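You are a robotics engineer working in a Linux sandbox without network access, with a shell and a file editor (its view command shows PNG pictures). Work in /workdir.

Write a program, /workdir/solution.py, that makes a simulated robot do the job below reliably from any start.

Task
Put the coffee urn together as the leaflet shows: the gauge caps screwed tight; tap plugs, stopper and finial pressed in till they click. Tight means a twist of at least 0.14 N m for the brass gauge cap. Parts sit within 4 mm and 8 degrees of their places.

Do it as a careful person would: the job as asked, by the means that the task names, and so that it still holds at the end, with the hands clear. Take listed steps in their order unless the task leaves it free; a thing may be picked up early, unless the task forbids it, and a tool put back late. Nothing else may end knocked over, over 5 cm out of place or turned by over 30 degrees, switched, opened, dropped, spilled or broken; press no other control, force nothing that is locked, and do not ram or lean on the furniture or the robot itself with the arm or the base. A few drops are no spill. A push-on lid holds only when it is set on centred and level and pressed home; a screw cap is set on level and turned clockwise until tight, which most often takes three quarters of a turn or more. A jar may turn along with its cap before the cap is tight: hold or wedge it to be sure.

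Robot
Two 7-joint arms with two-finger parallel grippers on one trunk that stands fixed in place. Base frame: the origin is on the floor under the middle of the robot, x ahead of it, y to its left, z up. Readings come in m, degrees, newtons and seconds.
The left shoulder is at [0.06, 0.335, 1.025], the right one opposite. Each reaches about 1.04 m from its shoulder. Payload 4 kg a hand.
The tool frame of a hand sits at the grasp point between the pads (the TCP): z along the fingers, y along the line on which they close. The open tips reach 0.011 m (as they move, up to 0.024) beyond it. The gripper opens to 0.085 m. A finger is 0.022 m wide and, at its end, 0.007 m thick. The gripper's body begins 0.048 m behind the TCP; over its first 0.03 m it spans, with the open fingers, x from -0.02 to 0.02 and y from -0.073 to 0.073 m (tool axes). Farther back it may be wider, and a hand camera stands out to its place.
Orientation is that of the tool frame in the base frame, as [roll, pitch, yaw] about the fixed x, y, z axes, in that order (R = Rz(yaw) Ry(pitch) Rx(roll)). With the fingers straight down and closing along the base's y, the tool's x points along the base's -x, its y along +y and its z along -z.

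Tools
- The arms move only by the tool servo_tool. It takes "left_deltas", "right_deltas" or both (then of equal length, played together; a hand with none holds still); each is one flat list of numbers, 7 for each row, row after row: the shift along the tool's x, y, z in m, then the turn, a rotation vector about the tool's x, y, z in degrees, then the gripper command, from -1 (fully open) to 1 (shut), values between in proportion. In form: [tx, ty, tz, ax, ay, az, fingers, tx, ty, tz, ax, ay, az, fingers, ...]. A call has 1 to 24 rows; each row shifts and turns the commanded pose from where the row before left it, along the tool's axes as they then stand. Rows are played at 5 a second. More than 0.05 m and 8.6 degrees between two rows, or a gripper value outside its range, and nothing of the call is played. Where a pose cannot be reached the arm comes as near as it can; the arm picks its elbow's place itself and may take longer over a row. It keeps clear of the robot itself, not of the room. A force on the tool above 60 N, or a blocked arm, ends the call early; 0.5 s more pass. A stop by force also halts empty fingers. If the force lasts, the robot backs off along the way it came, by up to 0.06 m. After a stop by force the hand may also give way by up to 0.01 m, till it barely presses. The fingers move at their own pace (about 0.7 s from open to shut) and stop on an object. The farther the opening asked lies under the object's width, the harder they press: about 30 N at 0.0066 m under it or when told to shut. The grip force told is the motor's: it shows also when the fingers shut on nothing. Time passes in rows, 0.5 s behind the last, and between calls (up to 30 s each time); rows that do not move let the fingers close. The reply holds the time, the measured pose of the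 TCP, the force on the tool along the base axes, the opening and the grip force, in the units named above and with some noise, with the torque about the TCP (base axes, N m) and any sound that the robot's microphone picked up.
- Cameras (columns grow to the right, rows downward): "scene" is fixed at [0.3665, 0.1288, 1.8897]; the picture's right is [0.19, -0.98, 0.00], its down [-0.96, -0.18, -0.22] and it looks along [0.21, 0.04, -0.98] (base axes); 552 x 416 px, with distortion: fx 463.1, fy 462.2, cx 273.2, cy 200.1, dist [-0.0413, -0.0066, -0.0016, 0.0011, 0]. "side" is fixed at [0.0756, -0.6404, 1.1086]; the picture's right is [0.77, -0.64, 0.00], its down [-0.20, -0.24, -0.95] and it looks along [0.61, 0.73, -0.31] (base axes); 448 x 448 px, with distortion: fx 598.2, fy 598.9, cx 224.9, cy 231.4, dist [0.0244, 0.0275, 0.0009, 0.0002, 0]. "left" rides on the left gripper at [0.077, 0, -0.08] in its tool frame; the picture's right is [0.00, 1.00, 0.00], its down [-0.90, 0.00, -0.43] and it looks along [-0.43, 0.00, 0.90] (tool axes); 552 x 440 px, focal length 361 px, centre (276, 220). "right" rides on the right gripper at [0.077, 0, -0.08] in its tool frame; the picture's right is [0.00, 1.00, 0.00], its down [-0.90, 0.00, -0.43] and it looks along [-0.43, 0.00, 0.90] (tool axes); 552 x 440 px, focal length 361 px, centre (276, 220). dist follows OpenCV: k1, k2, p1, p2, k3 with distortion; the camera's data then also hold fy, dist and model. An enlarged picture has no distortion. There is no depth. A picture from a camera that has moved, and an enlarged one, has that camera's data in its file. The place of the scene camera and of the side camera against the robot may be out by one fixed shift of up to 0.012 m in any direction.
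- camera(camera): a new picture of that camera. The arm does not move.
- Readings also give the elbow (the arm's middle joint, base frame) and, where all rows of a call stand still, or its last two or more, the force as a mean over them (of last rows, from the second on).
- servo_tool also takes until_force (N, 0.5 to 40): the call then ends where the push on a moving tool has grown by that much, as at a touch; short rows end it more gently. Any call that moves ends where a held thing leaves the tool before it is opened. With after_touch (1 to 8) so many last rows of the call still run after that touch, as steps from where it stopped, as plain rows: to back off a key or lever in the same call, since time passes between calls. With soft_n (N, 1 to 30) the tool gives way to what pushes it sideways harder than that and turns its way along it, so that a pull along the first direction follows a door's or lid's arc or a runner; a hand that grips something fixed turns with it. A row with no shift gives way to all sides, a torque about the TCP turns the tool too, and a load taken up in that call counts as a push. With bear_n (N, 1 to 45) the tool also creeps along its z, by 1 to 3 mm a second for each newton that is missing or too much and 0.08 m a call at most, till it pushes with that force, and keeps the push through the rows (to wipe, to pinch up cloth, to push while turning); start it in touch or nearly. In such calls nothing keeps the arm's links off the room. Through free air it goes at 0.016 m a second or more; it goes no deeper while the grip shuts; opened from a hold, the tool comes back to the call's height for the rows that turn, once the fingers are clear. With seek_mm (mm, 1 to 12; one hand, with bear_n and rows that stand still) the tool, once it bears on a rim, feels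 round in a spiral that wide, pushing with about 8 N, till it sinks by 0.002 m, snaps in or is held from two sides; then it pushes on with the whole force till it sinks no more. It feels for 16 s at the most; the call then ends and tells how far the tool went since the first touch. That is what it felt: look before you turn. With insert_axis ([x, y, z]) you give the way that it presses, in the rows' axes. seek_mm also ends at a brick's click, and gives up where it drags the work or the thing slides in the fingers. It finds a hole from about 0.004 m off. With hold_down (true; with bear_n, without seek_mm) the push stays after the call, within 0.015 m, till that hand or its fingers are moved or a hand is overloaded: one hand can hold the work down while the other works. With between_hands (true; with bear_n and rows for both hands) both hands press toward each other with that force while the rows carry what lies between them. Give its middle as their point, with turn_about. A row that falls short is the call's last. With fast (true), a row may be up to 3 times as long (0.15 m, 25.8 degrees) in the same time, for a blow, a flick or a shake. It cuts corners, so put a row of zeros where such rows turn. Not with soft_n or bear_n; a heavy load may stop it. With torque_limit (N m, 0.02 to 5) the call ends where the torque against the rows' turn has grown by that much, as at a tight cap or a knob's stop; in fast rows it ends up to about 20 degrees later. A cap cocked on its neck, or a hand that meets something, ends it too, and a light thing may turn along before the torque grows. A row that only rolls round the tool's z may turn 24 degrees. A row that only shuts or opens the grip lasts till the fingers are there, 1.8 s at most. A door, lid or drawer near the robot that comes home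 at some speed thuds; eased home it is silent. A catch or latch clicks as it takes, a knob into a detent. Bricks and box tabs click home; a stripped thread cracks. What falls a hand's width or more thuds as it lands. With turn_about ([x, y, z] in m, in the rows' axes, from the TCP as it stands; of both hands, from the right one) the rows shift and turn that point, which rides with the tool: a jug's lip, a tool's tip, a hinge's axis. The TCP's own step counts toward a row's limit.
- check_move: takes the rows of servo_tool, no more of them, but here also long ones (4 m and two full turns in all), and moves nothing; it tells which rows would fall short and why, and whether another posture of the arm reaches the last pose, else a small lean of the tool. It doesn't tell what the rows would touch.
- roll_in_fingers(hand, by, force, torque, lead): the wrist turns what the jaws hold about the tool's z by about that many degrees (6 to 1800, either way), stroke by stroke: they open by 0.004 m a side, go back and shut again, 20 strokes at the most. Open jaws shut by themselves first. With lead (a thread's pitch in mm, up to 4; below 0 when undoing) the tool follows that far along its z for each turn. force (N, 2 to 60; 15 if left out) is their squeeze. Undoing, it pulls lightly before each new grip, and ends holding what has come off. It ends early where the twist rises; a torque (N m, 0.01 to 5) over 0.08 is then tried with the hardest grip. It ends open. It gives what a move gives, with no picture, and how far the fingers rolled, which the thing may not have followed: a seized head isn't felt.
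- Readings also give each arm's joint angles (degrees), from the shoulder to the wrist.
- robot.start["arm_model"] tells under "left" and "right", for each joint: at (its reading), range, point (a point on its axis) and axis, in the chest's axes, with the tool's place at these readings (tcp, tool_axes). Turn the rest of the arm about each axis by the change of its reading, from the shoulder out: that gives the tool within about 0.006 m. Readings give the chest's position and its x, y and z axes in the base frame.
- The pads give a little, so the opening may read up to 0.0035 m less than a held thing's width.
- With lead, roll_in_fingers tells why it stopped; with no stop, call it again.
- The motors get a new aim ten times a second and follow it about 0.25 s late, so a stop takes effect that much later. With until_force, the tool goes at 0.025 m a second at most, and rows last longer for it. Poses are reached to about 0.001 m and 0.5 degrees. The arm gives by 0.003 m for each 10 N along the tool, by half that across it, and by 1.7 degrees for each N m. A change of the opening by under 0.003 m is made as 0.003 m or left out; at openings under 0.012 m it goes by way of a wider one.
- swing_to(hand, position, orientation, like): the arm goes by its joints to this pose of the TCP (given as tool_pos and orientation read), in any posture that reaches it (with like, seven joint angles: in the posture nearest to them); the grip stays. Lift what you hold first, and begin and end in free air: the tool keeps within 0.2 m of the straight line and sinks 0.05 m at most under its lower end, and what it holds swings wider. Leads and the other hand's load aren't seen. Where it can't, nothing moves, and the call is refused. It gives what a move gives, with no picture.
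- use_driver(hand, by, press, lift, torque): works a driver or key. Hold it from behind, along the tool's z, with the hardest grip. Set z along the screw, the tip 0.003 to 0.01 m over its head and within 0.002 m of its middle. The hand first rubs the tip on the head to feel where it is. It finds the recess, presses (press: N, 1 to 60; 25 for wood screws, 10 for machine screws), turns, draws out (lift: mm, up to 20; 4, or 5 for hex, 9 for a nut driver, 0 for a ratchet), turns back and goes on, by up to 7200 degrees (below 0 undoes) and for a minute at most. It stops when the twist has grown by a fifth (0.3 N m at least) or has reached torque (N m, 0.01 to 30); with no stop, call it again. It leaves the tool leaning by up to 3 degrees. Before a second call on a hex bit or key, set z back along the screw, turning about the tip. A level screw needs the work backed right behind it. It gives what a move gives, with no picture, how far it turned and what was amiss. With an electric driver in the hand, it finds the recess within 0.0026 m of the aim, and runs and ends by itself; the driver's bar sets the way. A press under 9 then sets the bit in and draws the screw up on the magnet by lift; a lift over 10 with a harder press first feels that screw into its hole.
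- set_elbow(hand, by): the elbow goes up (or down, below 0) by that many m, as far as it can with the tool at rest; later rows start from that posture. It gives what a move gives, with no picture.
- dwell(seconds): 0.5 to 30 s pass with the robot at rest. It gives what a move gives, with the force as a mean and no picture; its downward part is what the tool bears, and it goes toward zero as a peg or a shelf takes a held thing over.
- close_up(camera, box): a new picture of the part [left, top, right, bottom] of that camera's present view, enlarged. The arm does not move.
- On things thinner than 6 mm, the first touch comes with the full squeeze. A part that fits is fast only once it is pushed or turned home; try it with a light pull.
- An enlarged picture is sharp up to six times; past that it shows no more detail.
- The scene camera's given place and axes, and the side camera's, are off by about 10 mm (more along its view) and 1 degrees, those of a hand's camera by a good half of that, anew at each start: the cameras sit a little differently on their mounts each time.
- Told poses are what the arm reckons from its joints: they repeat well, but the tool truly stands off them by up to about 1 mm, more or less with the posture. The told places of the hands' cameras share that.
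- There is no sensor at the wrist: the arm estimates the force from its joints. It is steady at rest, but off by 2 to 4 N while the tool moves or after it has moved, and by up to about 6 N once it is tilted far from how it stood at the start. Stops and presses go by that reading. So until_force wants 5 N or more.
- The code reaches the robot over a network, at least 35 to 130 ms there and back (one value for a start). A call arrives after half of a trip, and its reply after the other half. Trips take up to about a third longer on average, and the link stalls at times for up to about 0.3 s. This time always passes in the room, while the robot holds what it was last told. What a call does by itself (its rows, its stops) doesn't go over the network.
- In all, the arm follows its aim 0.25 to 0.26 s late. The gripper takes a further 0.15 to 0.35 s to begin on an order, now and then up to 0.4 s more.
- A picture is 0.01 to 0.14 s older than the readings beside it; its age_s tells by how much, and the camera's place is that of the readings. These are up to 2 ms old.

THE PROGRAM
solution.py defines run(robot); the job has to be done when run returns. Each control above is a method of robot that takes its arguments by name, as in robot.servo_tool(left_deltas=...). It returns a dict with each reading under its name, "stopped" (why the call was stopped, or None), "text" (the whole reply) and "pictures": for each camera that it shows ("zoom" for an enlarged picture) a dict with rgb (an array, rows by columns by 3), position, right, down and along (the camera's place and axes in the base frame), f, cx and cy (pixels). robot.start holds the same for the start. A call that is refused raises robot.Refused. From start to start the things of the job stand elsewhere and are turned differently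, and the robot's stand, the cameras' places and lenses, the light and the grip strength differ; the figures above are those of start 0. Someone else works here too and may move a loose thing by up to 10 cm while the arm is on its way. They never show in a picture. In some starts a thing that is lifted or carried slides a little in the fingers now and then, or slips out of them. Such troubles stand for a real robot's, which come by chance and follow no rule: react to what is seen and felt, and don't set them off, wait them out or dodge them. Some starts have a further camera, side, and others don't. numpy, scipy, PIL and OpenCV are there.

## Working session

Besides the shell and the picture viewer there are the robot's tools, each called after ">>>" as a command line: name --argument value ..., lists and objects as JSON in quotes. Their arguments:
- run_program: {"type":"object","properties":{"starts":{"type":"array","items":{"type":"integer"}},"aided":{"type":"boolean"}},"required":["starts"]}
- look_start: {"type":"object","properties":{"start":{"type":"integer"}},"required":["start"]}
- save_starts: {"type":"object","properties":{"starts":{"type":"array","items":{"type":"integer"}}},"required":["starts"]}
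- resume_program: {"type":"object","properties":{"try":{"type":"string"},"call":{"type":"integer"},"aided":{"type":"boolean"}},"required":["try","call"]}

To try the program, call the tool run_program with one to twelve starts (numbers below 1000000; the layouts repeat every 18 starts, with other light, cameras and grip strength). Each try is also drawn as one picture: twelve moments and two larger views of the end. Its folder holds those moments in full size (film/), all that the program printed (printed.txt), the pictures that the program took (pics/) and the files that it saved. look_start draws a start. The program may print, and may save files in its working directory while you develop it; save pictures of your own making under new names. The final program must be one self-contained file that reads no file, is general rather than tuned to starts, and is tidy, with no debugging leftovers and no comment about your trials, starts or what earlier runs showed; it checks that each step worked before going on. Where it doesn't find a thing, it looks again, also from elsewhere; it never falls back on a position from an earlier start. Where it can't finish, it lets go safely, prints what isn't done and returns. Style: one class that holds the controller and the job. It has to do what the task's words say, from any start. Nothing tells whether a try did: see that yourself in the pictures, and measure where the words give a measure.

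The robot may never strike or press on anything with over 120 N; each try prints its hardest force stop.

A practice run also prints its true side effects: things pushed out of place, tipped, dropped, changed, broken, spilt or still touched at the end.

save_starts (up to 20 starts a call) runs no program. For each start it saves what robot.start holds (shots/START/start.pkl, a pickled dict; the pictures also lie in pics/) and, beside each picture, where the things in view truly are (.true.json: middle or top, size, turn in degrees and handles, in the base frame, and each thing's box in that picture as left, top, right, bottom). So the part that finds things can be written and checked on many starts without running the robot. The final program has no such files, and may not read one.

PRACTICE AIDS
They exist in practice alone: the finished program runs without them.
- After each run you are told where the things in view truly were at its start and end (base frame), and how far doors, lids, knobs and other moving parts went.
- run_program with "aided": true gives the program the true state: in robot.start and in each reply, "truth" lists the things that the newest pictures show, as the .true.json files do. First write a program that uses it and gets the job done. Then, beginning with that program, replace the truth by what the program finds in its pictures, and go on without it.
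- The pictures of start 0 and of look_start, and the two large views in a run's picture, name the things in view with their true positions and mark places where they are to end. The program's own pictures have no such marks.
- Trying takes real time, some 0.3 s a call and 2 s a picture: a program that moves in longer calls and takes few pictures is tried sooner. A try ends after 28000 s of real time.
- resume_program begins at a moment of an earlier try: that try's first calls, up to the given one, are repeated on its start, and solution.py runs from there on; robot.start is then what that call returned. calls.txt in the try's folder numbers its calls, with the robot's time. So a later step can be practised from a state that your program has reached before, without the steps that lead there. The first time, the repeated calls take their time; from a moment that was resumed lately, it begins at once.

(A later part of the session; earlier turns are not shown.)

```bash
        rolled = re.search(r'fingers rolled: -?([\d.]+)', reply['text'])
        return np.sign(degrees) * float(rolled[1] if rolled else 0), 'rose to the torque' in reply['text']

    def tighten(self, cap, attempt):
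        """Screws a cap that rests on its neck down until the twist rises."""
        urn = self.one_of('urn')
        seat = min((upright(*at, 204 + tip_of(28)) for at in GAUGES),
                   key=lambda seat: gap_between(urn.pose @ seat, cap.pose)[0])

        def above(height):
            return pose_of(apply(urn.pose @ seat, UP * height), hand_axes(0, 0))

        hand = min(SIDES, key=lambda hand: self.strain(hand, [above(40)]))
        if attempt:
            self.check_urn(hand)
        self.fingers[hand] = 40
        self.travel(hand, above(40))
        self.check_base(self.look(hand), urn, inverse(urn.pose) @ cap.pose)
        try:
            self.go(hand, above(20), step=15)
            self.go(hand, above(0), step=10, until_force=8)
            for _ in range(3):
                rolled, tight = self.roll(hand, 1500)
                cap.rolled += rolled
                if tight:
                    break
            if tight and cap.rolled < CAP_LEAST_TURN:
                self.roll(hand, -cap.rolled - 60)
                cap.rolled = 0
                raise RuntimeError('the cap sits cocked on its thread')
            if not tight:
                raise RuntimeError('the cap does not get tight')
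        finally:
            self.set_fingers(hand, 42)
            self.leave(hand, 'cap')
        cap.pose = shifted(cap.pose, -UP * CAP_TRAVEL)

    # ------------------------------------------------------------ the job

    def check_urn(self, hand):
        """Looks whether the urn still stands where it did, and finds it anew if not."""
        urn, view = self.one_of('urn'), self.overview(hand, 1)
        if self.settle(view, urn, urn.pose, 2)[1] < 0.4:
            self.carry_along(urn, self.find_urn(view))

    def put_in(self, kind, base, seat, attempt):
        """One attempt at a step of the leaflet, going on from wherever the last one ended."""
        if self.held:
            self.check_grip(self.look(self.held.hand))
            if self.held.final:
                self.check_urn(self.held.hand)
        while not (self.held and self.held.final):
            if self.held:
                self.set_down()
                raise RuntimeError(f'the {kind} has to be taken anew')
            self.find(kind, attempt)
            self.pick(self.plan(kind, base, seat))
        part = self.held
        self.place(base, seat)
        self.check_seat(part)
        return part

    def persist(self, attempts, step, *arguments):
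        """Does a step, and tries again where it fails."""
        for attempt in range(attempts):
            try:
                return step(*arguments, attempt)
            except RuntimeError as trouble:
                if attempt == attempts - 1:
                    raise
                print(f'Trying again: {trouble}.')

    def prepare(self, hand, attempt):
        self.park(hand)
        self.calibrate_camera(hand)
        self.take_stock(self.overview(hand))

    def assemble(self, steps):
        """Works through the steps, striking off each one that is done."""
        self.park('right')
        for hand in SIDES:
            self.persist(3, self.prepare, hand)
        while steps:
            kind, base, seat = steps[0]
            self.awkward = []
            part = self.persist(12, self.put_in, kind, self.one_of(base), seat)
            if kind == 'cap':
                part.rolled = 0
                self.persist(3, self.tighten, part)
            steps.pop(0)

    def withdraw(self, hand, attempt):
        """Sets down what the hand still holds and takes it clear."""
        if self.held and self.held.hand == hand and self.grips_something(hand):
            self.set_down()
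        self.park(hand)

    def build(self):
        steps = list(LEAFLET)
        try:
            self.assemble(steps)
            print('The coffee urn is put together.')
        except Exception as trouble:
            if not isinstance(trouble, (RuntimeError, LookupError)) or isinstance(trouble, (KeyError, IndexError)): print(traceback.format_exc())  #DEV
            print(f'Stopped: {trouble}. Not done: {", ".join(kind for kind, _, _ in steps)}.')
        for hand in SIDES:
            try:
                self.persist(3, self.withdraw, hand)
            except RuntimeError as trouble:
                print(f'The {hand} hand is not clear: {trouble}.')


def run(robot):
    UrnBuilder(robot).build()
EOF
python3 - <<'EOF'
def sub(path, old, new):
    s=open(path).read(); assert s.count(old)==1, (path,old,s.count(old)); open(path,'w').write(s.replace(old,new))
A,B,C,D,E=['/workdir/src/'+n for n in ('a_geometry.py','b_models.py','c_vision.py','d_robot.py','e_job.py')]
sub(A,"import functools\n","import functools\nimport itertools\nimport re\n")
sub(B,"CAP_TIGHT = 186\n","CAP_TRAVEL = 4\nCAP_LEAST_TURN = 500\n")
sub(B,"SHOULDERS = {","MIDDLE = 110\nSHOULDERS = {")
sub(D,"dict.fromkeys(SHAPES, 110.0)","dict.fromkeys(SHAPES, MIDDLE)")
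sub(D,"np.array([x, 110 + y * SIDES[hand], self.table + z]), heading * SIDES[hand], tilt)","(x, MIDDLE + y * SIDES[hand], self.table + z), heading * SIDES[hand], tilt)")
sub('/workdir/dev/hooks.py','''    half=c[0]['size'][2]*500
    mid=apply(pose,(0,0,half))''','''    mid=apply(pose,(0,0,HALF[kind]))''')
sub('/workdir/dev/hooks.py','''def _fmt(x):''','''HALF={'pot':60,'basket':30.5,'spreader':13,'lid':45,'tray':10,'grid':14,'glass':52,'seal':4.5,'finial':18.5,'cap':14,'blue plug':21,'red plug':21,'stopper':14}
def _fmt(x):''')
sub('/workdir/dev/hooks.py','''    return f"| true-est {_fmt(p-mid)} tilt {t['tilt']}"''','''    return f"| true-est {_fmt(p-mid)} tilt {abs(round(t['tilt']-lean_of(pose))) if lean_of(pose)>20 else min(t['tilt'],180-t['tilt']) if kind in REVERSIBLE else t['tilt']}"''')
EOF
tools/build.sh; python3 -m pyflakes solution.py 2>/dev/null | head
```

```text
1588 solution.py
```

```bash
cd /workdir && ls && wc -l src/*.py dev/*.py && cat src/a_*.py src/b_*.py
```

```text
dev
pics
runs
shots
solution.py
src
start0
tools
v
   207 src/a_geometry.py
   223 src/b_models.py
   258 src/c_vision.py
   416 src/d_robot.py
   440 src/e_job.py
   105 dev/b2.py
    36 dev/ba.py
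    72 dev/base.py
    26 dev/c1.py
    16 dev/c2.py
    26 dev/c3.py
     9 dev/c4.py
    15 dev/c5.py
    14 dev/c6.py
    27 dev/d1.py
    28 dev/drop.py
    13 dev/e1.py
    41 dev/e2.py
    15 dev/e3.py
    21 dev/e4.py
   100 dev/geo.py
    11 dev/h1.py
    17 dev/h2.py
    12 dev/h3.py
    44 dev/hooks.py
    23 dev/lg.py
    32 dev/m1.py
    52 dev/m2.py
    27 dev/m3.py
    16 dev/m4.py
     5 dev/m5.py
    41 dev/m6.py
    15 dev/mount.py
    12 dev/mount2.py
    38 dev/off.py
    36 dev/p1.py
    38 dev/p2.py
    37 dev/p3.py
    19 dev/s1.py
     9 dev/t1.py
     7 dev/t2.py
    21 dev/t3.py
    21 dev/t4.py
    14 dev/t5.py
    12 dev/t6.py
    20 dev/t7.py
    15 dev/u1.py
    24 dev/u2.py
    28 dev/u3.py
     7 dev/x0.py
    29 dev/x1.py
    17 dev/x2.py
    21 dev/y1.py
  2828 total
import functools
import itertools
import re
from types import SimpleNamespace

import cv2
import numpy as np
from scipy.optimize import least_squares
from scipy.spatial.transform import Rotation

UP = np.array([0.0, 0.0, 1.0])


# ---------------------------------------------------------------- poses (4 x 4 matrices, mm)

def pose_of(position=(0, 0, 0), rotation=None):
    pose = np.eye(4)
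    pose[:3, 3] = position
    if rotation is not None:
        pose[:3, :3] = rotation
    return pose


def turned(degrees):
    """Rotation matrix of a rotation vector given in degrees."""
    return cv2.Rodrigues(np.radians(np.asarray(degrees, float)))[0]


def upright(x=0.0, y=0.0, z=0.0, yaw=0.0):
    return pose_of((x, y, z), turned(UP * yaw))


def nudged(pose, change, pivot=(0, 0, 0)):
    """The pose shifted and turned about a pivot, all six numbers along its own axes."""
    rotation = turned(change[3:])
    return pose @ pose_of(np.add(change[:3], pivot) - rotation @ pivot, rotation)


def shifted(pose, offset):
    return pose_of(offset) @ pose


def inverse(pose):
    return pose_of(-pose[:3, 3] @ pose[:3, :3], pose[:3, :3].T)


def apply(pose, points):
    return np.asarray(points, float) @ pose[:3, :3].T + pose[:3, 3]


def yaw_of(pose):
    return np.degrees(np.arctan2(pose[1, 0], pose[0, 0]))


def lean_of(pose):
    return np.degrees(np.arccos(np.clip(pose[2, 2], -1, 1)))


def gap_between(a, b):
    """Distance (mm) and angle (degrees) from one pose to another."""
    turn = Rotation.from_matrix(a[:3, :3].T @ b[:3, :3])
    return np.linalg.norm(a[:3, 3] - b[:3, 3]), np.degrees(turn.magnitude())


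def hand_axes(heading, tilt):
    """Fingers down and tilted toward the heading, with the camera on the far, upper side."""
    return turned(UP * heading) @ turned((0, -tilt, 0)) @ np.diag([1.0, -1.0, -1.0])


# ---------------------------------------------------------------- shapes

def shape(rings=(), bands=(), lines=(), sides=(), balls=(), tubes=(), boxes=(), colour=None, spots=()):
    """A thing in its own frame, with the origin under its middle and z up.

    Seen as edges: rings (z, radius[, x, y]), bands (rings that show only from the side), lines (from, to)
    and the outlines of round sides (z0, radius0, z1, radius1) and of balls (z, radius). Solid: tubes (z0, z1, outer, inner[, x, y])
    and boxes (x0, x1, y0, y1, z0, z1). The spots are points of its surface that show its colour.
    """
    def table(rows, width):
        return np.array([tuple(r) + (0,) * (width - len(r)) for r in rows], float).reshape(-1, width)
    return SimpleNamespace(rings=table(rings, 4), bands=table(bands, 4), lines=np.array(lines, float).reshape(-1, 2, 3),
                           sides=table(sides, 4), balls=balls, tubes=table(tubes, 6), boxes=table(boxes, 6),
                           colour=colour, spots=table(spots, 3), warp=np.eye(4))


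def altered(record, **changes):
    return SimpleNamespace(**{**vars(record), **changes})


def warped(form, warp):
    """How a shape looks once it is squeezed or turned (4 x 4) within its frame."""
    return altered(form, warp=warp, spots=apply(warp, form.spots))


def circle(z, radius, count=12):
    angles = np.arange(count) * 2 * np.pi / count
    return [(radius * np.cos(a), radius * np.sin(a), z) for a in angles]


def frame(x0, x1, y0, y1, z):
    corners = [(x0, y0, z), (x1, y0, z), (x1, y1, z), (x0, y1, z)]
    return [(corners[i - 1], corners[i]) for i in range(4)]


def lathe(profile, bore=None, rings=(), **more):
    """A round thing from its profile of (z, radius) pairs; a bore is (z0, z1, radius)."""
    sides = [(*a, *b) for a, b in zip(profile, profile[1:]) if b[0] > a[0]]
    tubes = []
    for z0, r0, z1, r1 in sides:
        steps = np.linspace((z0, r0), (z1, r1), 2 + int(abs(r1 - r0) // 6))
        for (low, a), (high, b) in zip(steps, steps[1:]):
            hollow = bore is not None and bore[0] <= (low + high) / 2 <= bore[1]
            tubes.append((low, high, min(a, b), bore[2] if hollow else 0))
    mouths = [(z, bore[2]) for z in bore[:2]] if bore else []
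    return shape(rings=[*profile, *mouths, *rings], sides=sides, tubes=tubes, **more)


def block(x, y, z0, z1):
    """The edges of a box that reaches x and y to either side."""
    return (frame(-x, x, -y, y, z0) + frame(-x, x, -y, y, z1)
            + [((a, b, z0), (a, b, z1)) for a in (-x, x) for b in (-y, y)])


def edge_points(form, eye, spacing):
    """Points along the edges of a shape as seen from the eye, and the edges' directions."""
    points, directions, lines = [], [], list(form.lines)
    eye = apply(np.linalg.inv(form.warp), eye)
    for z, radius, x, y in [*form.rings, *(form.bands if np.hypot(*eye[:2]) > 0.3 * abs(eye[2]) else ())]:
        count = int(np.clip(2 * np.pi * radius / spacing, 16, 120))
        angles = (np.arange(count) + 0.5) * 2 * np.pi / count
        points.append(np.c_[x + radius * np.cos(angles), y + radius * np.sin(angles), np.full(count, z)])
        directions.append(np.c_[-np.sin(angles), np.cos(angles), np.zeros(count)])
    for z, radius in form.balls:
        sight = eye - UP * z
        axes = np.linalg.svd(sight[None])[2][1:]
        spokes = np.array(circle(0, 1, int(np.clip(2 * np.pi * radius / spacing, 16, 120))))[:, :2] @ axes
        near = radius ** 2 / (sight @ sight)
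        points.append(UP * z + near * sight + radius * np.sqrt(max(1 - near, 0)) * spokes)
        directions.append(np.cross(spokes, sight / np.linalg.norm(sight)))
    for z0, r0, z1, r1 in form.sides:
        cosine = (r0 + (r1 - r0) * (eye[2] - z0) / (z1 - z0)) / max(np.hypot(*eye[:2]), 1e-6)
        if abs(cosine) < 0.95:
            for a in np.arctan2(eye[1], eye[0]) + np.array([-1, 1]) * np.arccos(cosine):
                lines.append(np.array([(r * np.cos(a), r * np.sin(a), z) for z, r in ((z0, r0), (z1, r1))]))
    for start, end in lines:
        length = np.linalg.norm(end - start)
        along = (end - start) / length
        sight = (eye - start) / np.linalg.norm(eye - start)
        count = int(np.clip(length * np.linalg.norm(np.cross(along, sight)) / spacing + 0.5, 0, 50))
        points.append(start + np.outer((np.arange(count) + 0.5) / max(count, 1), end - start))
        directions.append(np.tile(along, (count, 1)))
    return apply(form.warp, np.vstack(points)), np.vstack(directions) @ form.warp[:3, :3].T


def hidden(form, points, eye, margin):
    """Which points the shape's solids, grown by the margin, hide from the eye."""
    points = apply(np.linalg.inv(form.warp), points)
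    rays = apply(np.linalg.inv(form.warp), eye) - points
    rays = np.where(np.abs(rays) < 1e-9, 1e-9, rays)
    result = np.zeros(len(points), bool)
    for z0, z1, outer, inner, x, y in form.tubes:
        ends = (np.array([[z0 - margin], [z1 + margin]]) - points[:, 2]) / rays[:, 2]
        first, last = np.maximum(ends.min(0), 0), np.minimum(ends.max(0), 1)
        flat, way = points[:, :2] - (x, y), rays[:, :2]
        nearest = np.clip(-(flat * way).sum(1) / (way * way).sum(1), first, last)
        radii = np.linalg.norm(flat + np.array([first, nearest, last])[..., None] * way, axis=2)
        result |= (first < last) & (radii[1] < outer + margin) & (radii.max(0) > (inner - margin) * (inner > 0))
    for box in form.boxes:
        ends = (np.array([box[0::2] - margin, box[1::2] + margin])[:, None] - points) / rays
        result |= np.maximum(ends.min(0).max(1), 0) < np.minimum(ends.max(0).min(1), 1)
    return result


def skin(form, spacing):
    """Points all over the surface of the shape's solids."""
    def spread(low, high):
        return np.linspace(low, high, 2 + int((high - low) // spacing))
    points = []
    for z0, z1, outer, _, x, y in form.tubes:
        points += [np.add(circle(z, outer, 8 + int(6 * outer // spacing)), (x, y, 0)) for z in spread(z0, z1)]
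    for box in form.boxes:
        cells = np.stack(np.meshgrid(*(spread(*box[k:k + 2]) for k in (0, 2, 4))), -1).reshape(-1, 3)
        points.append(cells[((cells == box[0::2]) | (cells == box[1::2])).any(1)])
    return np.vstack(points)


def gaps_to(form, points, within):
    """For each of the shape's solids its distance from the nearest point, below zero where one lies inside."""
    ends = np.r_[form.boxes, [(x - r, x + r, y - r, y + r, z0, z1) for z0, z1, r, _, x, y in form.tubes] or np.zeros((0, 6))]
    points = points[((points > ends[:, 0::2].min(0) - within) & (points < ends[:, 1::2].max(0) + within)).all(1)]
    if len(points) == 0:
        return []
    beyond = [np.maximum(box[0::2] - points, points - box[1::2]) for box in form.boxes]
    for z0, z1, outer, inner, x, y in form.tubes:
        radii = np.hypot(points[:, 0] - x, points[:, 1] - y)
        beyond.append(np.c_[np.maximum(radii - outer, inner - radii if inner else -outer),
                            np.maximum(z0 - points[:, 2], points[:, 2] - z1)])
    return [(np.linalg.norm(np.maximum(b, 0), axis=1) + np.minimum(b.max(1), 0)).min() for b in beyond]


def between(start, end, step, turn_step=8.0):
    """Poses in even steps along the straight way from start to end, the start left out."""
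    turn = Rotation.from_matrix(start[:3, :3].T @ end[:3, :3]).as_rotvec(degrees=True)
    shift = end[:3, 3] - start[:3, 3]
    count = int(max(np.linalg.norm(shift) / step, np.linalg.norm(turn) / turn_step)) + 1
    return [pose_of(start[:3, 3] + share * shift, start[:3, :3] @ turned(share * turn))
            for share in np.arange(1, count + 1) / count]


EDGE_CONTRAST = 0.035
EDGE_NOISE = 0.5

# Ranges of log(red / green), log(green / blue) and log(brightness), all against the table's white.
COLOURS = {
    'brass': ((0.08, 0.36), (0.35, 9), (-1.6, 9)), 'wood': ((0.08, 0.36), (0.2, 1.0), (-1.2, 9)),
    'orange': ((0.36, 1.0), (0.5, 9), (-1.4, 9)), 'red': ((0.85, 9), (-0.5, 1.0), (-1.4, 9)),
    'blue': ((-9, -0.1), (-9, -0.3), (-1.4, 9)), 'black': ((-9, 9), (-9, 9), (-9, -1.2)),
    'grey': ((-0.12, 0.12), (-0.2, 0.12), (-3, 9)), 'green': ((-0.4, -0.025), (-0.1, 0.4), (-1.4, 9))}


def tip_of(width):
    """How far the finger tips reach beyond the TCP at this opening."""
    return 24.3 - 57.15 + np.sqrt(57.15 ** 2 - (width / 2 - 6.2) ** 2)


def strip_border(width, inset):
    """Points round the light strip on each finger's side, so far inside its border."""
    border = [(y, z) for y in (1.8 + inset, 7.1 - inset) for z in range(-35, -14, 4)]
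    border += [(y, inset - 37.25) for y in (3, 4, 5, 6)]
    return np.array([(10.5, side * (width / 2 + y), tip_of(width) + z) for y, z in border for side in (-1, 1)])


def gripper_shape(width):
    """The fingers with their links, and the whole hand with its camera and wrist, in the tool frame."""
    tip, half = tip_of(width), width / 2
    finger = [(-10.8, 10.8, half, half + 7, tip - 37.5, tip), (-9, 9, half, half + 13, tip - 37.5, tip - 6),
              (-14, 14, half + 8, half + 20, tip - 42, tip - 28), (-14, 14, half + 3, half + 31, tip - 58, tip - 40),
              (-19, 19, 0, 62 + 0.13 * width, -100, -62), (-19, 19, half + 3, 48 + 0.25 * width, -66, tip - 56)]
    fingers = finger + [(x0, x1, -y1, -y0, z0, z1) for x0, x1, y0, y1, z0, z1 in finger]
    body = [(-20, 20, -38, 38, -100, -48), (-55, 38, -38, 38, -145, -83), (38, 99, -24, 24, -125, -83),
            (-46, 80, -46, 46, -180, -140), (-48, 48, -48, 48, -350, -180)]
    strip = [((y, -37), (y, -7)) for y in (1.8, 7.1)] + [((2, z), (6.5, z)) for z in (-37.25, -2.55)]
    lines = [[(10.5, side * (half + y), tip + z) for y, z in line] for line in strip for side in (-1, 1)]
    return shape(lines=lines, boxes=fingers), shape(boxes=fingers + body)


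GAUGES = [(-94, 40), (-94, -40)]
TAPS = [(-150, 40), (-150, -40)]
FILLER = (0, -99)

URN = shape(
    rings=[(198, 76.4), (198, 73.2), (196.5, 71.55), (190, 57.8), (187.7, 55.7)]
    + [(*ring, *at) for at in GAUGES for ring in ((195, 9.6), (195, 7.9), (193.6, 6.6), (116, 10.6), (116, 8.65))]
    + [(*ring, *at) for at in TAPS for ring in ((108, 12.2), (108, 7.65), (106.6, 6.56))]
    + [(*ring, *FILLER) for ring in ((186, 15), (186, 12.27), (184.6, 11.15))],
    lines=[((-190, -70, z), (-190, 70, z)) for z in (0,)]
    + [((-188, y, z), (-110, y, z)) for y in (-76.6, 76.6) for z in (0, 12)],
    tubes=[(0, 190, 75, 58), (190, 198, 76.4, 73.2), (151, 186, 15, 12.3, *FILLER)]
    + [(*tube, *at) for at in GAUGES for tube in ((183, 195, 9.6, 7.9), (167, 183, 11.6, 6.7), (92, 116, 10.6, 8.7))]
    + [(*tube, *at) for at in TAPS for tube in ((80, 108, 12.2, 7.7), (67, 80, 5, 0))],
    boxes=[(-190, -60, -76.6, 76.6, 0, 4), (-190, -109, 71.5, 76.6, 0, 12), (-190, -109, -76.6, -71.5, 0, 12),
           (-113, -109, -76.6, 76.6, 0, 12), (-140, -60, 34, 46, 88, 100), (-140, -60, -46, -34, 88, 100)])


def plug_shape(colour):
    handle = [((x, -16, 41.75), (x, 16, 41.75)) for x in (-3.6, 3.6)]
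    handle += [((-2.5, y, 41.75), (2.5, y, 41.75)) for y in (-17.75, 17.75)]
    handle += [((x, y, 25), (x, y, 40)) for x in (-3.6, 3.6) for y in (-17.75, 17.75)]
    handle += [((x, y, 23.3), (x, y + 7, 23.3)) for x in (-3.6, 3.6) for y in (-16, 9)]
    return lathe([(0, 6), (18, 6), (18, 8.5), (22, 8.5)], lines=handle, boxes=[(-3.6, 3.6, -17.75, 17.75, 23.3, 41.75)],
                 colour=colour, spots=[(x, y, z) for y in (-12, -4, 4, 12) for x, z in ((0, 42), (-4, 33), (4, 33))])


SHAPES = {
    'urn': URN,
    'rack': shape(lines=block(20, 100, 0, 25), boxes=[(-20, 20, -100, 100, 0, 25)], colour='wood',
                  spots=[(x, y, 25) for x in (-15, 15) for y in range(-90, 91, 20)]),
    'tray': shape(lines=block(70, 36, 0, 20) + frame(-67, 67, -33, 33, 20) + frame(-67, 67, -33, 33, 3),
                  boxes=[(-70, 70, -36, 36, 0, 3), (-70, 70, -36, -33, 0, 20), (-70, 70, 33, 36, 0, 20),
                         (-70, -67, -36, 36, 0, 20), (67, 70, -36, 36, 0, 20)],
                  colour='grey', spots=[(x, y, 3) for y in (-20, 0, 20) for x in (-50, -25, 0, 25, 50)]),
    'grid': shape(lines=block(32, 66, 0, 10), boxes=[(-32, 32, -66, 66, 0, 10), (-12, 12, -3, 3, 10, 28)],
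                  colour='black', spots=[(x, y, 10) for x in (-29, 0, 29) for y in range(-63, 64, 21)]),
    'blue plug': plug_shape('blue'),
    'red plug': plug_shape('red'),
    'glass': lathe([(0.5, 5.9), (104, 5.9)], bands=[(z, 6.4) for z in (22, 37.5, 53, 68, 83)],
                   colour='green', spots=circle(105, 4.5, 8) + circle(95, 6, 6)),
    'seal': lathe([(0, 9.35), (9, 9.35)], bore=(0, 8.3, 6.5), colour='orange',
                  spots=circle(9, 8) + circle(4.5, 9.4)),
    'cap': lathe([(0, 13.75), (26.3, 13.7), (28, 12.3)], bore=(0, 26, 10.3), colour='brass',
                 spots=circle(28, 8) + circle(14, 14) + circle(0, 12)),
    'stopper': lathe([(0, 10.2), (12, 10.4), (12, 15), (25, 15), (28, 12)], colour='black',
                     spots=circle(28, 8) + circle(19, 15) + circle(0, 6)),
    'pot': lathe([(0, 54), (100, 54), (100, 63), (103, 63), (103, 54), (120, 54)], bore=(3, 118.6, 50.5),
                 colour='grey', spots=circle(103, 59) + circle(3, 30)),
    'basket': lathe([(0, 46.8), (45, 47), (45, 55.85), (48, 55.85), (48, 47), (61, 47)], bore=(38, 59.8, 43.9),
                    rings=[(38, 36.7)], colour='brass', spots=circle(48, 53) + circle(25, 47)),
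    'spreader': lathe([(0, 41.55), (2, 41.55), (2, 3.3), (7, 3.3), (7, 9), (23, 9), (25.5, 7)], colour='black',
                      spots=circle(25.5, 4, 6) + circle(16, 9, 6)),
    'lid': lathe([(0.5, 70), (35.8, 70), (52, 52), (62, 12.3), (78, 12.3), (80, 10.5), (80, 4), (90, 4)],
                 colour='black', spots=circle(80, 8, 6) + circle(70, 12.3, 6)),
    'finial': shape(rings=[(0, 9.5), (13, 9.5)], sides=[(0, 9.5, 13, 9.5)], balls=[(21.5, 12.45)],
                    tubes=[(0, 16, 9.5, 0), (16, 27, 11, 0), (19.5, 23.5, 12.3, 0), (27, 37, 5, 0)], colour='brass',
                    spots=circle(30, 9.5) + circle(7, 9.5)),
}
COUNTS = {kind: 2 if kind in ('glass', 'seal', 'cap') else 1 for kind in SHAPES}
RACK_FEET = {'glass': 5, 'blue plug': 7, 'red plug': 7}
OBLONG = ('rack', 'tray', 'grid', 'blue plug', 'red plug')
WIDE = ('tray', 'grid', 'pot', 'basket', 'spreader', 'lid')
REVERSIBLE = ('glass', 'seal')
SHELVES = ('urn', 'rack', 'tray', 'grid')

# The angles from upright at which a part that has fallen over can come to rest.
LEANS = {'blue plug': (102,), 'red plug': (102,), 'glass': (90,), 'seal': (90,), 'cap': (90, 180),
         'stopper': (66, 90, 180), 'pot': (85,), 'basket': (79,), 'finial': (80,)}


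def handling(width, low, back, tilts, entry, spots=((0, 0),), spare=(13, 7), lift=25, slide=0, short=0,
             clicks=False, squeeze=0):
    """How a part is held and put in, in its own frame.

    The fingers close along its y on a spot of this width; the pads' lowest corner is at the height
    low, so far back from the spot. The hand's tilts and spare openings are listed best first. The
    part comes free after the lift, and meets its seat's guides at the entry height; where there is
    no room above the seat, it slides in from so far in front.
    """
    return SimpleNamespace(**locals())


HANDLING = {
    'tray': handling(3, 8, 10, (8, 0), 8, spots=((0, -34.5), (0, 34.5)), spare=(20, 12), slide=80, short=4.5),
    'grid': handling(6, 12, 2, (50,), 16, spare=(18, 12), slide=80),
    'blue plug': handling(36, 24, 3, (45,), 18, spare=(7,), lift=35, clicks=True),
    'red plug': handling(36, 24, 3, (45,), 18, spare=(7,), lift=35, clicks=True),
    'glass': handling(12, 94, 1.5, (35, 25, 45), 92, lift=35),
    'seal': handling(18.7, 1, 2, (22, 30, 40), 13, squeeze=13),
    'cap': handling(27.6, 12, 4, (25, 35, 45), 16),
    'stopper': handling(29.6, 13.5, 3, (30, 40, 20), 12, clicks=True),
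    'pot': handling(5, 105, 6, (30, 40, 20), 104, spots=((0, 52.2), (0, -52.2)), spare=(17,)),
    'basket': handling(3.5, 50, 4, (30, 40, 20), 45, spots=((0, 45.5), (0, -45.5)), spare=(17,)),
    'spreader': handling(18, 9, 5, (20, 30), 23),
    'lid': handling(24.6, 64, 2, (35, 45, 25), 38),
    'finial': handling(24.5, 10, 2, (35, 45, 25, 55), 11, clicks=True),
}

# The leaflet's steps in their order: the part, what it goes on, and its seat there.
LEAFLET = [
    ('tray', 'urn', upright(-150, 0, 4, -90)), ('grid', 'tray', upright(0, 0, 4, 90)),
    ('blue plug', 'urn', upright(*TAPS[0], 90)), ('red plug', 'urn', upright(*TAPS[1], 90)),
    *((kind, 'urn', upright(*at, z)) for kind, z in (('glass', 103), ('seal', 195), ('cap', 190)) for at in GAUGES),
    ('stopper', 'urn', upright(*FILLER, 174)), ('pot', 'urn', upright(z=90)), ('basket', 'urn', upright(z=165)),
    ('spreader', 'basket', upright(z=38)), ('lid', 'urn', upright(z=190)), ('finial', 'lid', upright(z=80)),
]
TRIES_ASIDE = [(0, 0, 0), (0, 0, 0), (-2, 0, 0), (2, 0, 0), (0, 2, 0), (0, -2, 0)]
CAP_TRAVEL = 4
CAP_LEAST_TURN = 500
CAP_PITCH = 1.5
CAP_TORQUE = 0.28

TABLE = SimpleNamespace(x=(490, 960), y=(-350, 680), z=720)
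MIDDLE = 110
SHOULDERS = {'left': np.array([60, 335, 1025]), 'right': np.array([60, -335, 1025])}
SIDES = {'left': 1, 'right': -1}
EASY_POSTURE = [0, 20, 0, 100, 0, 50, 0]
FREE_HEIGHT = 1120

# Viewpoints over a hand's half of the table: x, distance from the middle, height, heading and tilt.
VIEWPOINTS = [(600, 275, 490, 0, 30), (620, 0, 500, 0, 30), (760, 260, 460, 0, 25), (660, 400, 440, -60, 40),
              (520, 250, 440, 0, 25), (780, 60, 480, -10, 32)]

# The loose things in the order of the search, and the likeness from which each is taken as found.
SURE = {'grid': 0.6, 'basket': 0.5, 'pot': 0.42, 'lid': 0.38, 'spreader': 0.42, 'tray': 0.38, 'rack': 0.3, 'blue plug': 0.33,
        'red plug': 0.33, 'glass': 0.18, 'stopper': 0.45, 'cap': 0.4, 'finial': 0.5, 'seal': 0.45}
SURE_FALLEN = 0.33
RIVALS = {'cap': [('finial', -0.15)], 'finial': [('cap', 0.15)]}


@functools.lru_cache(maxsize=None)
def hand_skin(width):
    return skin(gripper_shape(width)[1], 6)


@functools.lru_cache(maxsize=None)
def skin_of(kind):
    return skin(SHAPES[kind], 5)


def middle_of(kind):
    return UP * skin_of(kind)[:, 2].max() / 2


def resting(kind, lean):
    """The pose of a part that rests with this lean on a level floor, with its middle over the origin."""
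    rotation = turned((0, lean, 0))
    return pose_of((-rotation[0] @ middle_of(kind), 0, -(skin_of(kind) @ rotation[2]).min()), rotation)


def swing_of(kind, pose):
    """The turn about the vertical (degrees) that moves a part's ends by a millimetre; zero if no turn shows."""
    if kind not in OBLONG and abs(pose[2, 2]) > 0.95:
        return 0.0
    return np.degrees(1 / np.hypot(*pose[:2, :3] @ (skin_of(kind) - middle_of(kind)).T).max())


def spins(kind, pose):
    """The poses in which a part looks the same as in this one."""
    poses = [pose]
    if kind in REVERSIBLE and lean_of(pose) > 45:
        poses.append(nudged(pose, (0, 0, 0, 0, 180, 0), middle_of(kind)))
    return [pose @ upright(yaw=yaw) for pose in poses for yaw in range(0, 360, 180 if kind in OBLONG else 15)]


def grips(kind, final):
    """Ways to hold a part, with the tool's pose in the part's frame; only the final ones can put it in its seat."""
    how, middle = HANDLING[kind], middle_of(kind)

    def grip(cost, axes, spot, on_pad, width=how.width):
        pose = pose_of(spot - axes @ np.add(on_pad, UP * tip_of(width)), axes)
        return SimpleNamespace(cost=cost, pose=pose, width=width, squeeze=how.squeeze * (width == how.width))

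    for rank, tilt in enumerate(how.tilts):
        for x, y in how.spots:
            yield grip(1.5 * rank, hand_axes(0, tilt), (x - how.back, y, how.low), (-11, 0, 0))
    for cost, depth in () if kind in WIDE else ((40, 7), (43, 4.3), (46, 1.5)):
        for tilt in (90, 75) if final else ():
            yield grip(cost + (90 - tilt) / 5, hand_axes(0, tilt), UP * (how.low + 11), -UP * depth)
        for tilt in () if final else (0, 90, -90, 150, -120, 135, -135, 180):
            yield grip(cost, hand_axes(0, tilt), middle, -UP * depth)
        if not final and middle[2] < 30:
            yield grip(cost + 10, hand_axes(0, 90) @ turned(UP * 90), middle, -UP * depth, 2 * middle[2])
```

```bash
cd /workdir && cat src/c_*.py
```

```text
# ---------------------------------------------------------------- finding shapes in pictures

def pixels(view, pose, points):
    seen = apply(inverse(view.tool @ view.mount) @ pose, points)
    return view.centre + view.f * seen[..., :2] / np.maximum(seen[..., 2:], 1.0)


def pixel_size(view, pose):
    """Millimetres for a pixel at the place of the pose."""
    return max(apply(inverse(view.tool @ view.mount), pose[:3, 3])[2], 60.0) / view.f


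def sample(image, places):
    """The image at places (..., ..., 2); zero outside it."""
    return cv2.remap(image, (places - 0.5).astype(np.float32), None, cv2.INTER_LINEAR)


def in_sight(view, form, pose, points, others):
    """Which points of the shape show in the picture; others are (shape, pose) that may hide them."""
    eye = (view.tool @ view.mount)[:3, 3]
    places = pixels(view, pose, points)
    seen = ((places > 4) & (places < np.array(view.tone.shape[1::-1]) - 4)).all(1)
    seen &= ~hidden(form, points, apply(inverse(pose), eye), -0.4)
    for other, at in [(view.gripper, view.tool), *others]:
        seen &= ~hidden(other, apply(inverse(at) @ pose, points), apply(inverse(at), eye), -0.4)
    return seen


def outline(view, form, pose, spacing, others=()):
    """The edge points of the shape that show in the picture, and their normals there."""
    eye = apply(inverse(pose), (view.tool @ view.mount)[:3, 3])
    points, directions = edge_points(form, eye, spacing)
    seen = in_sight(view, form, pose, points, others)
    points, directions = points[seen], directions[seen]
    along = pixels(view, pose, points + 0.1 * directions) - pixels(view, pose, points)
    along /= np.linalg.norm(along, axis=1, keepdims=True) + 1e-12
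    return points, along[:, ::-1] * (1, -1)


def edge_field(view, step):
    """Edge direction (as a doubled angle) times a saturating strength, for a search in steps of so many pixels."""
    step = round(max(step, 0.7) * 2) / 2
    if step not in view.fields:
        sigma = max(0.7, step / 3)
        tone = cv2.GaussianBlur(view.tone, (0, 0), sigma)
        gx, gy = (cv2.Sobel(tone, cv2.CV_32F, dx, 1 - dx, scale=(sigma + 0.5) / 8) for dx in (1, 0))
        xx, yy, xy = ((a * b).sum(2) for a, b in ((gx, gx), (gy, gy), (gx, gy)))
        field = np.dstack([xx - yy, 2 * xy]) / (xx + yy + EDGE_CONTRAST ** 2)[..., None]
        view.fields[step] = cv2.GaussianBlur(field, (0, 0), step / 2.5)
    return view.fields[step]


def match(view, form, pose, shifts, step, others=()):
    """How well the picture's edges agree with the shape at the pose, for each shift along its axes."""
    scale = pixel_size(view, pose)
    points, normals = outline(view, form, pose, max(2 * step, 4 * scale), others)
    if len(points) < 12:
        return np.zeros(len(shifts))
    doubled = np.c_[normals[:, 0] ** 2 - normals[:, 1] ** 2, 2 * normals[:, 0] * normals[:, 1]]
    found = sample(edge_field(view, step / scale), pixels(view, pose, points + shifts[:, None]))
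    return np.einsum('snk,nk->s', found, doubled) / len(points)


def tint(view, form, pose, shifts, others=()):
    """The share of the shape's spots that show its colour, for each shift along its axes."""
    spots = form.spots[in_sight(view, form, pose, form.spots, others)]
    if len(spots) == 0:
        return np.ones(len(shifts))
    if form.colour not in view.fields:
        logs = np.log((cv2.GaussianBlur(view.rgb.astype(np.float32), (0, 0), 0.7) + 6) / (view.white + 6))
        marks = np.dstack([logs[..., 0] - logs[..., 1], logs[..., 1] - logs[..., 2], logs.max(2)])
        low, high = np.array(COLOURS[form.colour]).T
        view.fields[form.colour] = ((marks > low) & (marks < high)).all(2).astype(np.float32)
    return sample(view.fields[form.colour], pixels(view, pose, spots + shifts[:, None])).mean(1)


def grid(reach, step):
    """Shifts up to the reach along each of three axes."""
    axes = [np.arange(-(r // step), r // step + 1) * step for r in reach]
    return np.stack(np.meshgrid(*axes), -1).reshape(-1, 3).astype(float)


def scan(view, form, anchors, shifts, step, others=()):
    """The likeliest pose of the shape around each anchor (shifts along the base's axes), the best first."""
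    found = []
    for anchor in anchors:
        own = shifts @ anchor[:3, :3]
        share = tint(view, form, anchor, own, others)
        own, share = own[share > 0.4], share[share > 0.4]
        if len(own):
            scores = match(view, form, anchor, own, step, others) * share
            found.append((scores.max(), anchor @ pose_of(own[scores.argmax()])))
    return sorted(found, key=lambda item: -item[0])


def home_in(view, form, pose, reach, step, turn=(0, 0, 0), others=(), pivot=(0, 0, 0)):
    """The best pose within a reach along the shape's axes and a turn either way, in ever finer steps."""
    reach, turn = np.array(reach, float), np.array(turn, float)
    size = np.linalg.norm(edge_points(form, UP * 1000, 6)[0] - pivot, axis=1).max()
    while True:
        shifts, turn_step = grid(reach, step), np.degrees(1.5 * step / size)
        count = int(np.linalg.norm(turn) / turn_step + 0.5)
        trials = [nudged(pose, np.r_[0, 0, 0, turn * k / max(count, 1)], pivot) for k in range(-count, count + 1)]
        scores = np.array([match(view, form, trial, shifts, step, others)
                           * (1 + tint(view, form, trial, shifts, others)) for trial in trials])
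        best, shift = np.unravel_index(scores.argmax(), scores.shape)
        pose = trials[best] @ pose_of(shifts[shift])
        if step < 1.5 * pixel_size(view, pose) or step < 0.7:
            return pose
        turn *= min(1, turn_step / (np.linalg.norm(turn) + 1e-9))
        reach, step = np.minimum(reach, 1.01 * step), step / 2


def likeness(view, form, pose, others=()):
    """From 0 to 1: how well the picture's edges and colours bear out the shape at this pose."""
    here = np.zeros((1, 3))
    edges = match(view, form, pose, here, max(1.5 * pixel_size(view, pose), 0.6), others)[0]
    return edges * min(1.0, 0.2 + tint(view, form, pose, here, others)[0])


def share_in_sight(view, form, pose, others=()):
    """The share of the shape's edges that neither the picture's border nor another thing hides."""
    eye = apply(inverse(pose), (view.tool @ view.mount)[:3, 3])
    points = edge_points(form, eye, 4)[0]
    return in_sight(view, form, pose, points, others).sum() / max((~hidden(form, points, eye, -0.4)).sum(), 1)


def nearest_edges(view, form, pose, reach, others=()):
    """For each edge point of the shape, the clearest edge of the picture within reach (mm) across it."""
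    scale = pixel_size(view, pose)
    points, normals = outline(view, form, pose, 4 * scale, others)
    if len(points) == 0:
        return SimpleNamespace(points=points, normals=normals, places=normals, scale=scale, count=1)
    places = pixels(view, pose, points)
    width = max(1.5, reach / scale)
    offsets = np.arange(-width - 1, width + 1.01, 0.5)
    across = places[:, None] + offsets[:, None] * normals[:, None]
    along = (normals[:, ::-1] * (1, -1))[:, None]
    profile = sum(sample(view.smooth, across + k * along) for k in (-1.5, 0, 1.5)) / 3
    slope, offsets = np.linalg.norm(profile[:, 2:] - profile[:, :-2], axis=2), offsets[1:-1]
    before, here, after = slope[:, :-2], slope[:, 1:-1], slope[:, 2:]
    merit = np.where((here >= before) & (here > after), here, 0) * np.exp(-(offsets[1:-1] / width) ** 2)
    best = np.arange(len(points)), merit.argmax(1)
    bend = before[best] - 2 * here[best] + after[best] - 1e-9
    offset = offsets[1:-1][best[1]] + np.clip(0.25 * (before[best] - after[best]) / bend, -0.25, 0.25)
    clear = merit.max(1) > 0.6 * EDGE_CONTRAST
    return SimpleNamespace(points=points[clear], normals=normals[clear], scale=scale, count=len(points),
                           places=(places + offset[:, None] * normals)[clear])


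def misfit(view, pose, edges):
    """Millimetres by which each edge point lies beside its edge in the picture."""
    return ((pixels(view, pose, edges.points) - edges.places) * edges.normals).sum(1) * edges.scale


def robust_step(residuals, values, spreads, tolerance):
    """One outlier-proof least-squares step; each value is drawn toward zero by its spread."""
    start = residuals(values)
    free = np.flatnonzero(spreads)
    slopes = np.array([residuals(values + 0.01 * np.eye(len(values))[k]) - start for k in free]).T / 0.01
    prior = 1 / np.asarray(spreads, float)[free] ** 2
    change = np.zeros(len(free))
    for _ in range(8):
        weights = 1 / (1 + ((start + slopes @ change) / tolerance) ** 2) ** 2 / EDGE_NOISE ** 2
        change = -np.linalg.solve((slopes.T * weights) @ slopes + np.diag(prior),
                                  slopes.T @ (weights * start) + prior * values[free])
    values = values.copy()
    values[free] += change
    return values


def refine(view, form, pose, spreads, others=(), pivot=(0, 0, 0), reaches=(1.0, 0.7, 0.5)):
    """The pose fitted to the picture's edges, and the share of the shape's edges that bear it out."""
    change = np.zeros(6)
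    for reach in reaches:
        edges = nearest_edges(view, form, nudged(pose, change, pivot), reach, others)
        if len(edges.points) < 8:
            return pose, 0.0
        tolerance = max(reach, 1.5 * edges.scale) / 2
        change = robust_step(lambda c: misfit(view, nudged(pose, c, pivot), edges), change, spreads, tolerance)
    pose = nudged(pose, change, pivot)
    return pose, (np.abs(misfit(view, pose, edges)) < max(0.3, 0.8 * edges.scale)).sum() / edges.count


def find_fingers(view, width):
    """The pose in which the fingers appear, by their light strips, and the share of their edges that bear it out."""
    light, pose, sight = view.smooth.mean(2), view.tool, view.mount[:3, 2]

    def contrast(trial, shifts, inset):
        inside, outside = (sample(light, pixels(view, trial, strip_border(width, way) + shifts[:, None]))
                           for way in (inset, -inset))
        return np.clip(inside - outside, -0.1, 0.1).mean(1)

    for reach, step, inset, turns in ((22, 1.5, 1.8, [0]), (4, 0.5, 1.0, np.arange(-2, 2.1, 0.5)),
                                      (1.5, 0.25, 0.4, np.arange(-0.6, 0.7, 0.2))):
        shifts = grid((reach,) * 3, step)
        trials = [nudged(pose, np.r_[0, 0, 0, sight * turn]) for turn in turns]
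        scores = np.array([contrast(trial, shifts, inset) for trial in trials])
        best, shift = np.unravel_index(scores.argmax(), scores.shape)
        pose = trials[best] @ pose_of(shifts[shift])
    return refine(altered(view, gripper=shape()), view.gripper, pose, [3, 3, 3, 1, 1, 1], reaches=(0.7, 0.5, 0.4))


def fit_in_fingers(view, form, known, others, wide):
    """The pose of a held part that may have slid since it was known, and its likeness."""
    spot = apply(inverse(known) @ view.tool, (0, 0, 12))
    sight = spot - apply(inverse(known) @ view.tool, view.mount[:3, 3])
    sight /= np.linalg.norm(sight)
    across = np.cross(sight, (0, 1, 0))
    if wide:
        sway = 2.0 if abs(spot[1]) > 20 else 0.3
        spreads = [2, 0.4, 2, sway, 1.5, sway]
        starts = [home_in(view, form, known, (6, 0, 7.5), 1.5, (0, 0, 0), others, spot),
                  home_in(view, form, known, (4, 0, 4), 2, (3.5 * sway, 0, 0), others, spot)]
    else:
        spreads = [2, 0.4, 2, 0.3, 0.4, 0]
        shifts = np.outer(np.arange(-7, 7.1, 0.5), across)
        scores = match(view, form, known, shifts, 1, others) * (1 + tint(view, form, known, shifts, others))
        starts = [known @ pose_of(shifts[scores.argmax()])]
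    fits = [refine(view, form, pose, spreads, others, spot)[0] for pose in (known, *starts)]
    qualities = [likeness(view, form, pose, others) - 0.04 * (pose is not fits[0]) for pose in fits]
    pose = fits[np.argmax(qualities)]
    if not wide:  # A small part's size in the picture tells too little of its distance.
        pose = pose @ pose_of(sight * (sight @ (apply(inverse(pose) @ known, spot) - spot)))
    return pose, max(qualities)


def triangulate(first, second, form, pose, depths, others=()):
    """The pose as fitted in the first view, moved along the line of sight to where the second bears it out best."""
    sight = pose[:3, 3] - (first.tool @ first.mount)[:3, 3]
    trials = [shifted(pose, sight / sight[2] * depth) for depth in depths]
    fits = [refine(second, form, trial, [0.4, 0.4, 0.1, 0, 0, 0], others, reaches=(0.5,))[0] for trial in trials]
    qualities = [likeness(second, form, fit, others) for fit in fits]
    return trials[np.argmax(qualities)], max(qualities)


def calibrate(views, urn_poses, finger_poses=()):
    """The camera's true seat on the hand and the urn's pose, from how urn and fingers appeared in each view."""
    urn_marks = np.array(circle(198, 75, 4) + [(*at, z) for at in GAUGES for z in (116, 195)]
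                         + [(*at, 108) for at in TAPS] + [(*FILLER, 186)])
    finger_marks = np.array([(10, y, z) for y in (-46, 46) for z in (-15, 8)])
    first = upright(*urn_poses[0][:3, 3], yaw_of(urn_poses[0]))
    spreads = np.array([7, 7, 7, 0.8, 0.8, 0.8, 30, 30, 30, 0.1, 0.1, 10])

    def errors(view, mount, pose, appeared, marks):
        change = pixels(altered(view, mount=mount), pose, marks) - pixels(view, appeared, marks)
        return change.ravel() * pixel_size(view, appeared @ pose_of(marks.mean(0)))

    def residuals(values):
        mount, urn = nudged(views[0].mount, values[:6]), nudged(first, values[6:])
        return np.concatenate([errors(view, mount, urn, pose, urn_marks) for view, pose in zip(views, urn_poses)]
                              + [4 * errors(view, mount, view.tool, pose, finger_marks) for view, pose in finger_poses]
                              + [0.5 * values / spreads])

    fit = least_squares(residuals, np.zeros(12), loss='soft_l1', f_scale=1.0)
    return nudged(views[0].mount, fit.x[:6]), nudged(first, fit.x[6:]), np.sqrt(np.mean(fit.fun[:-12] ** 2))
```

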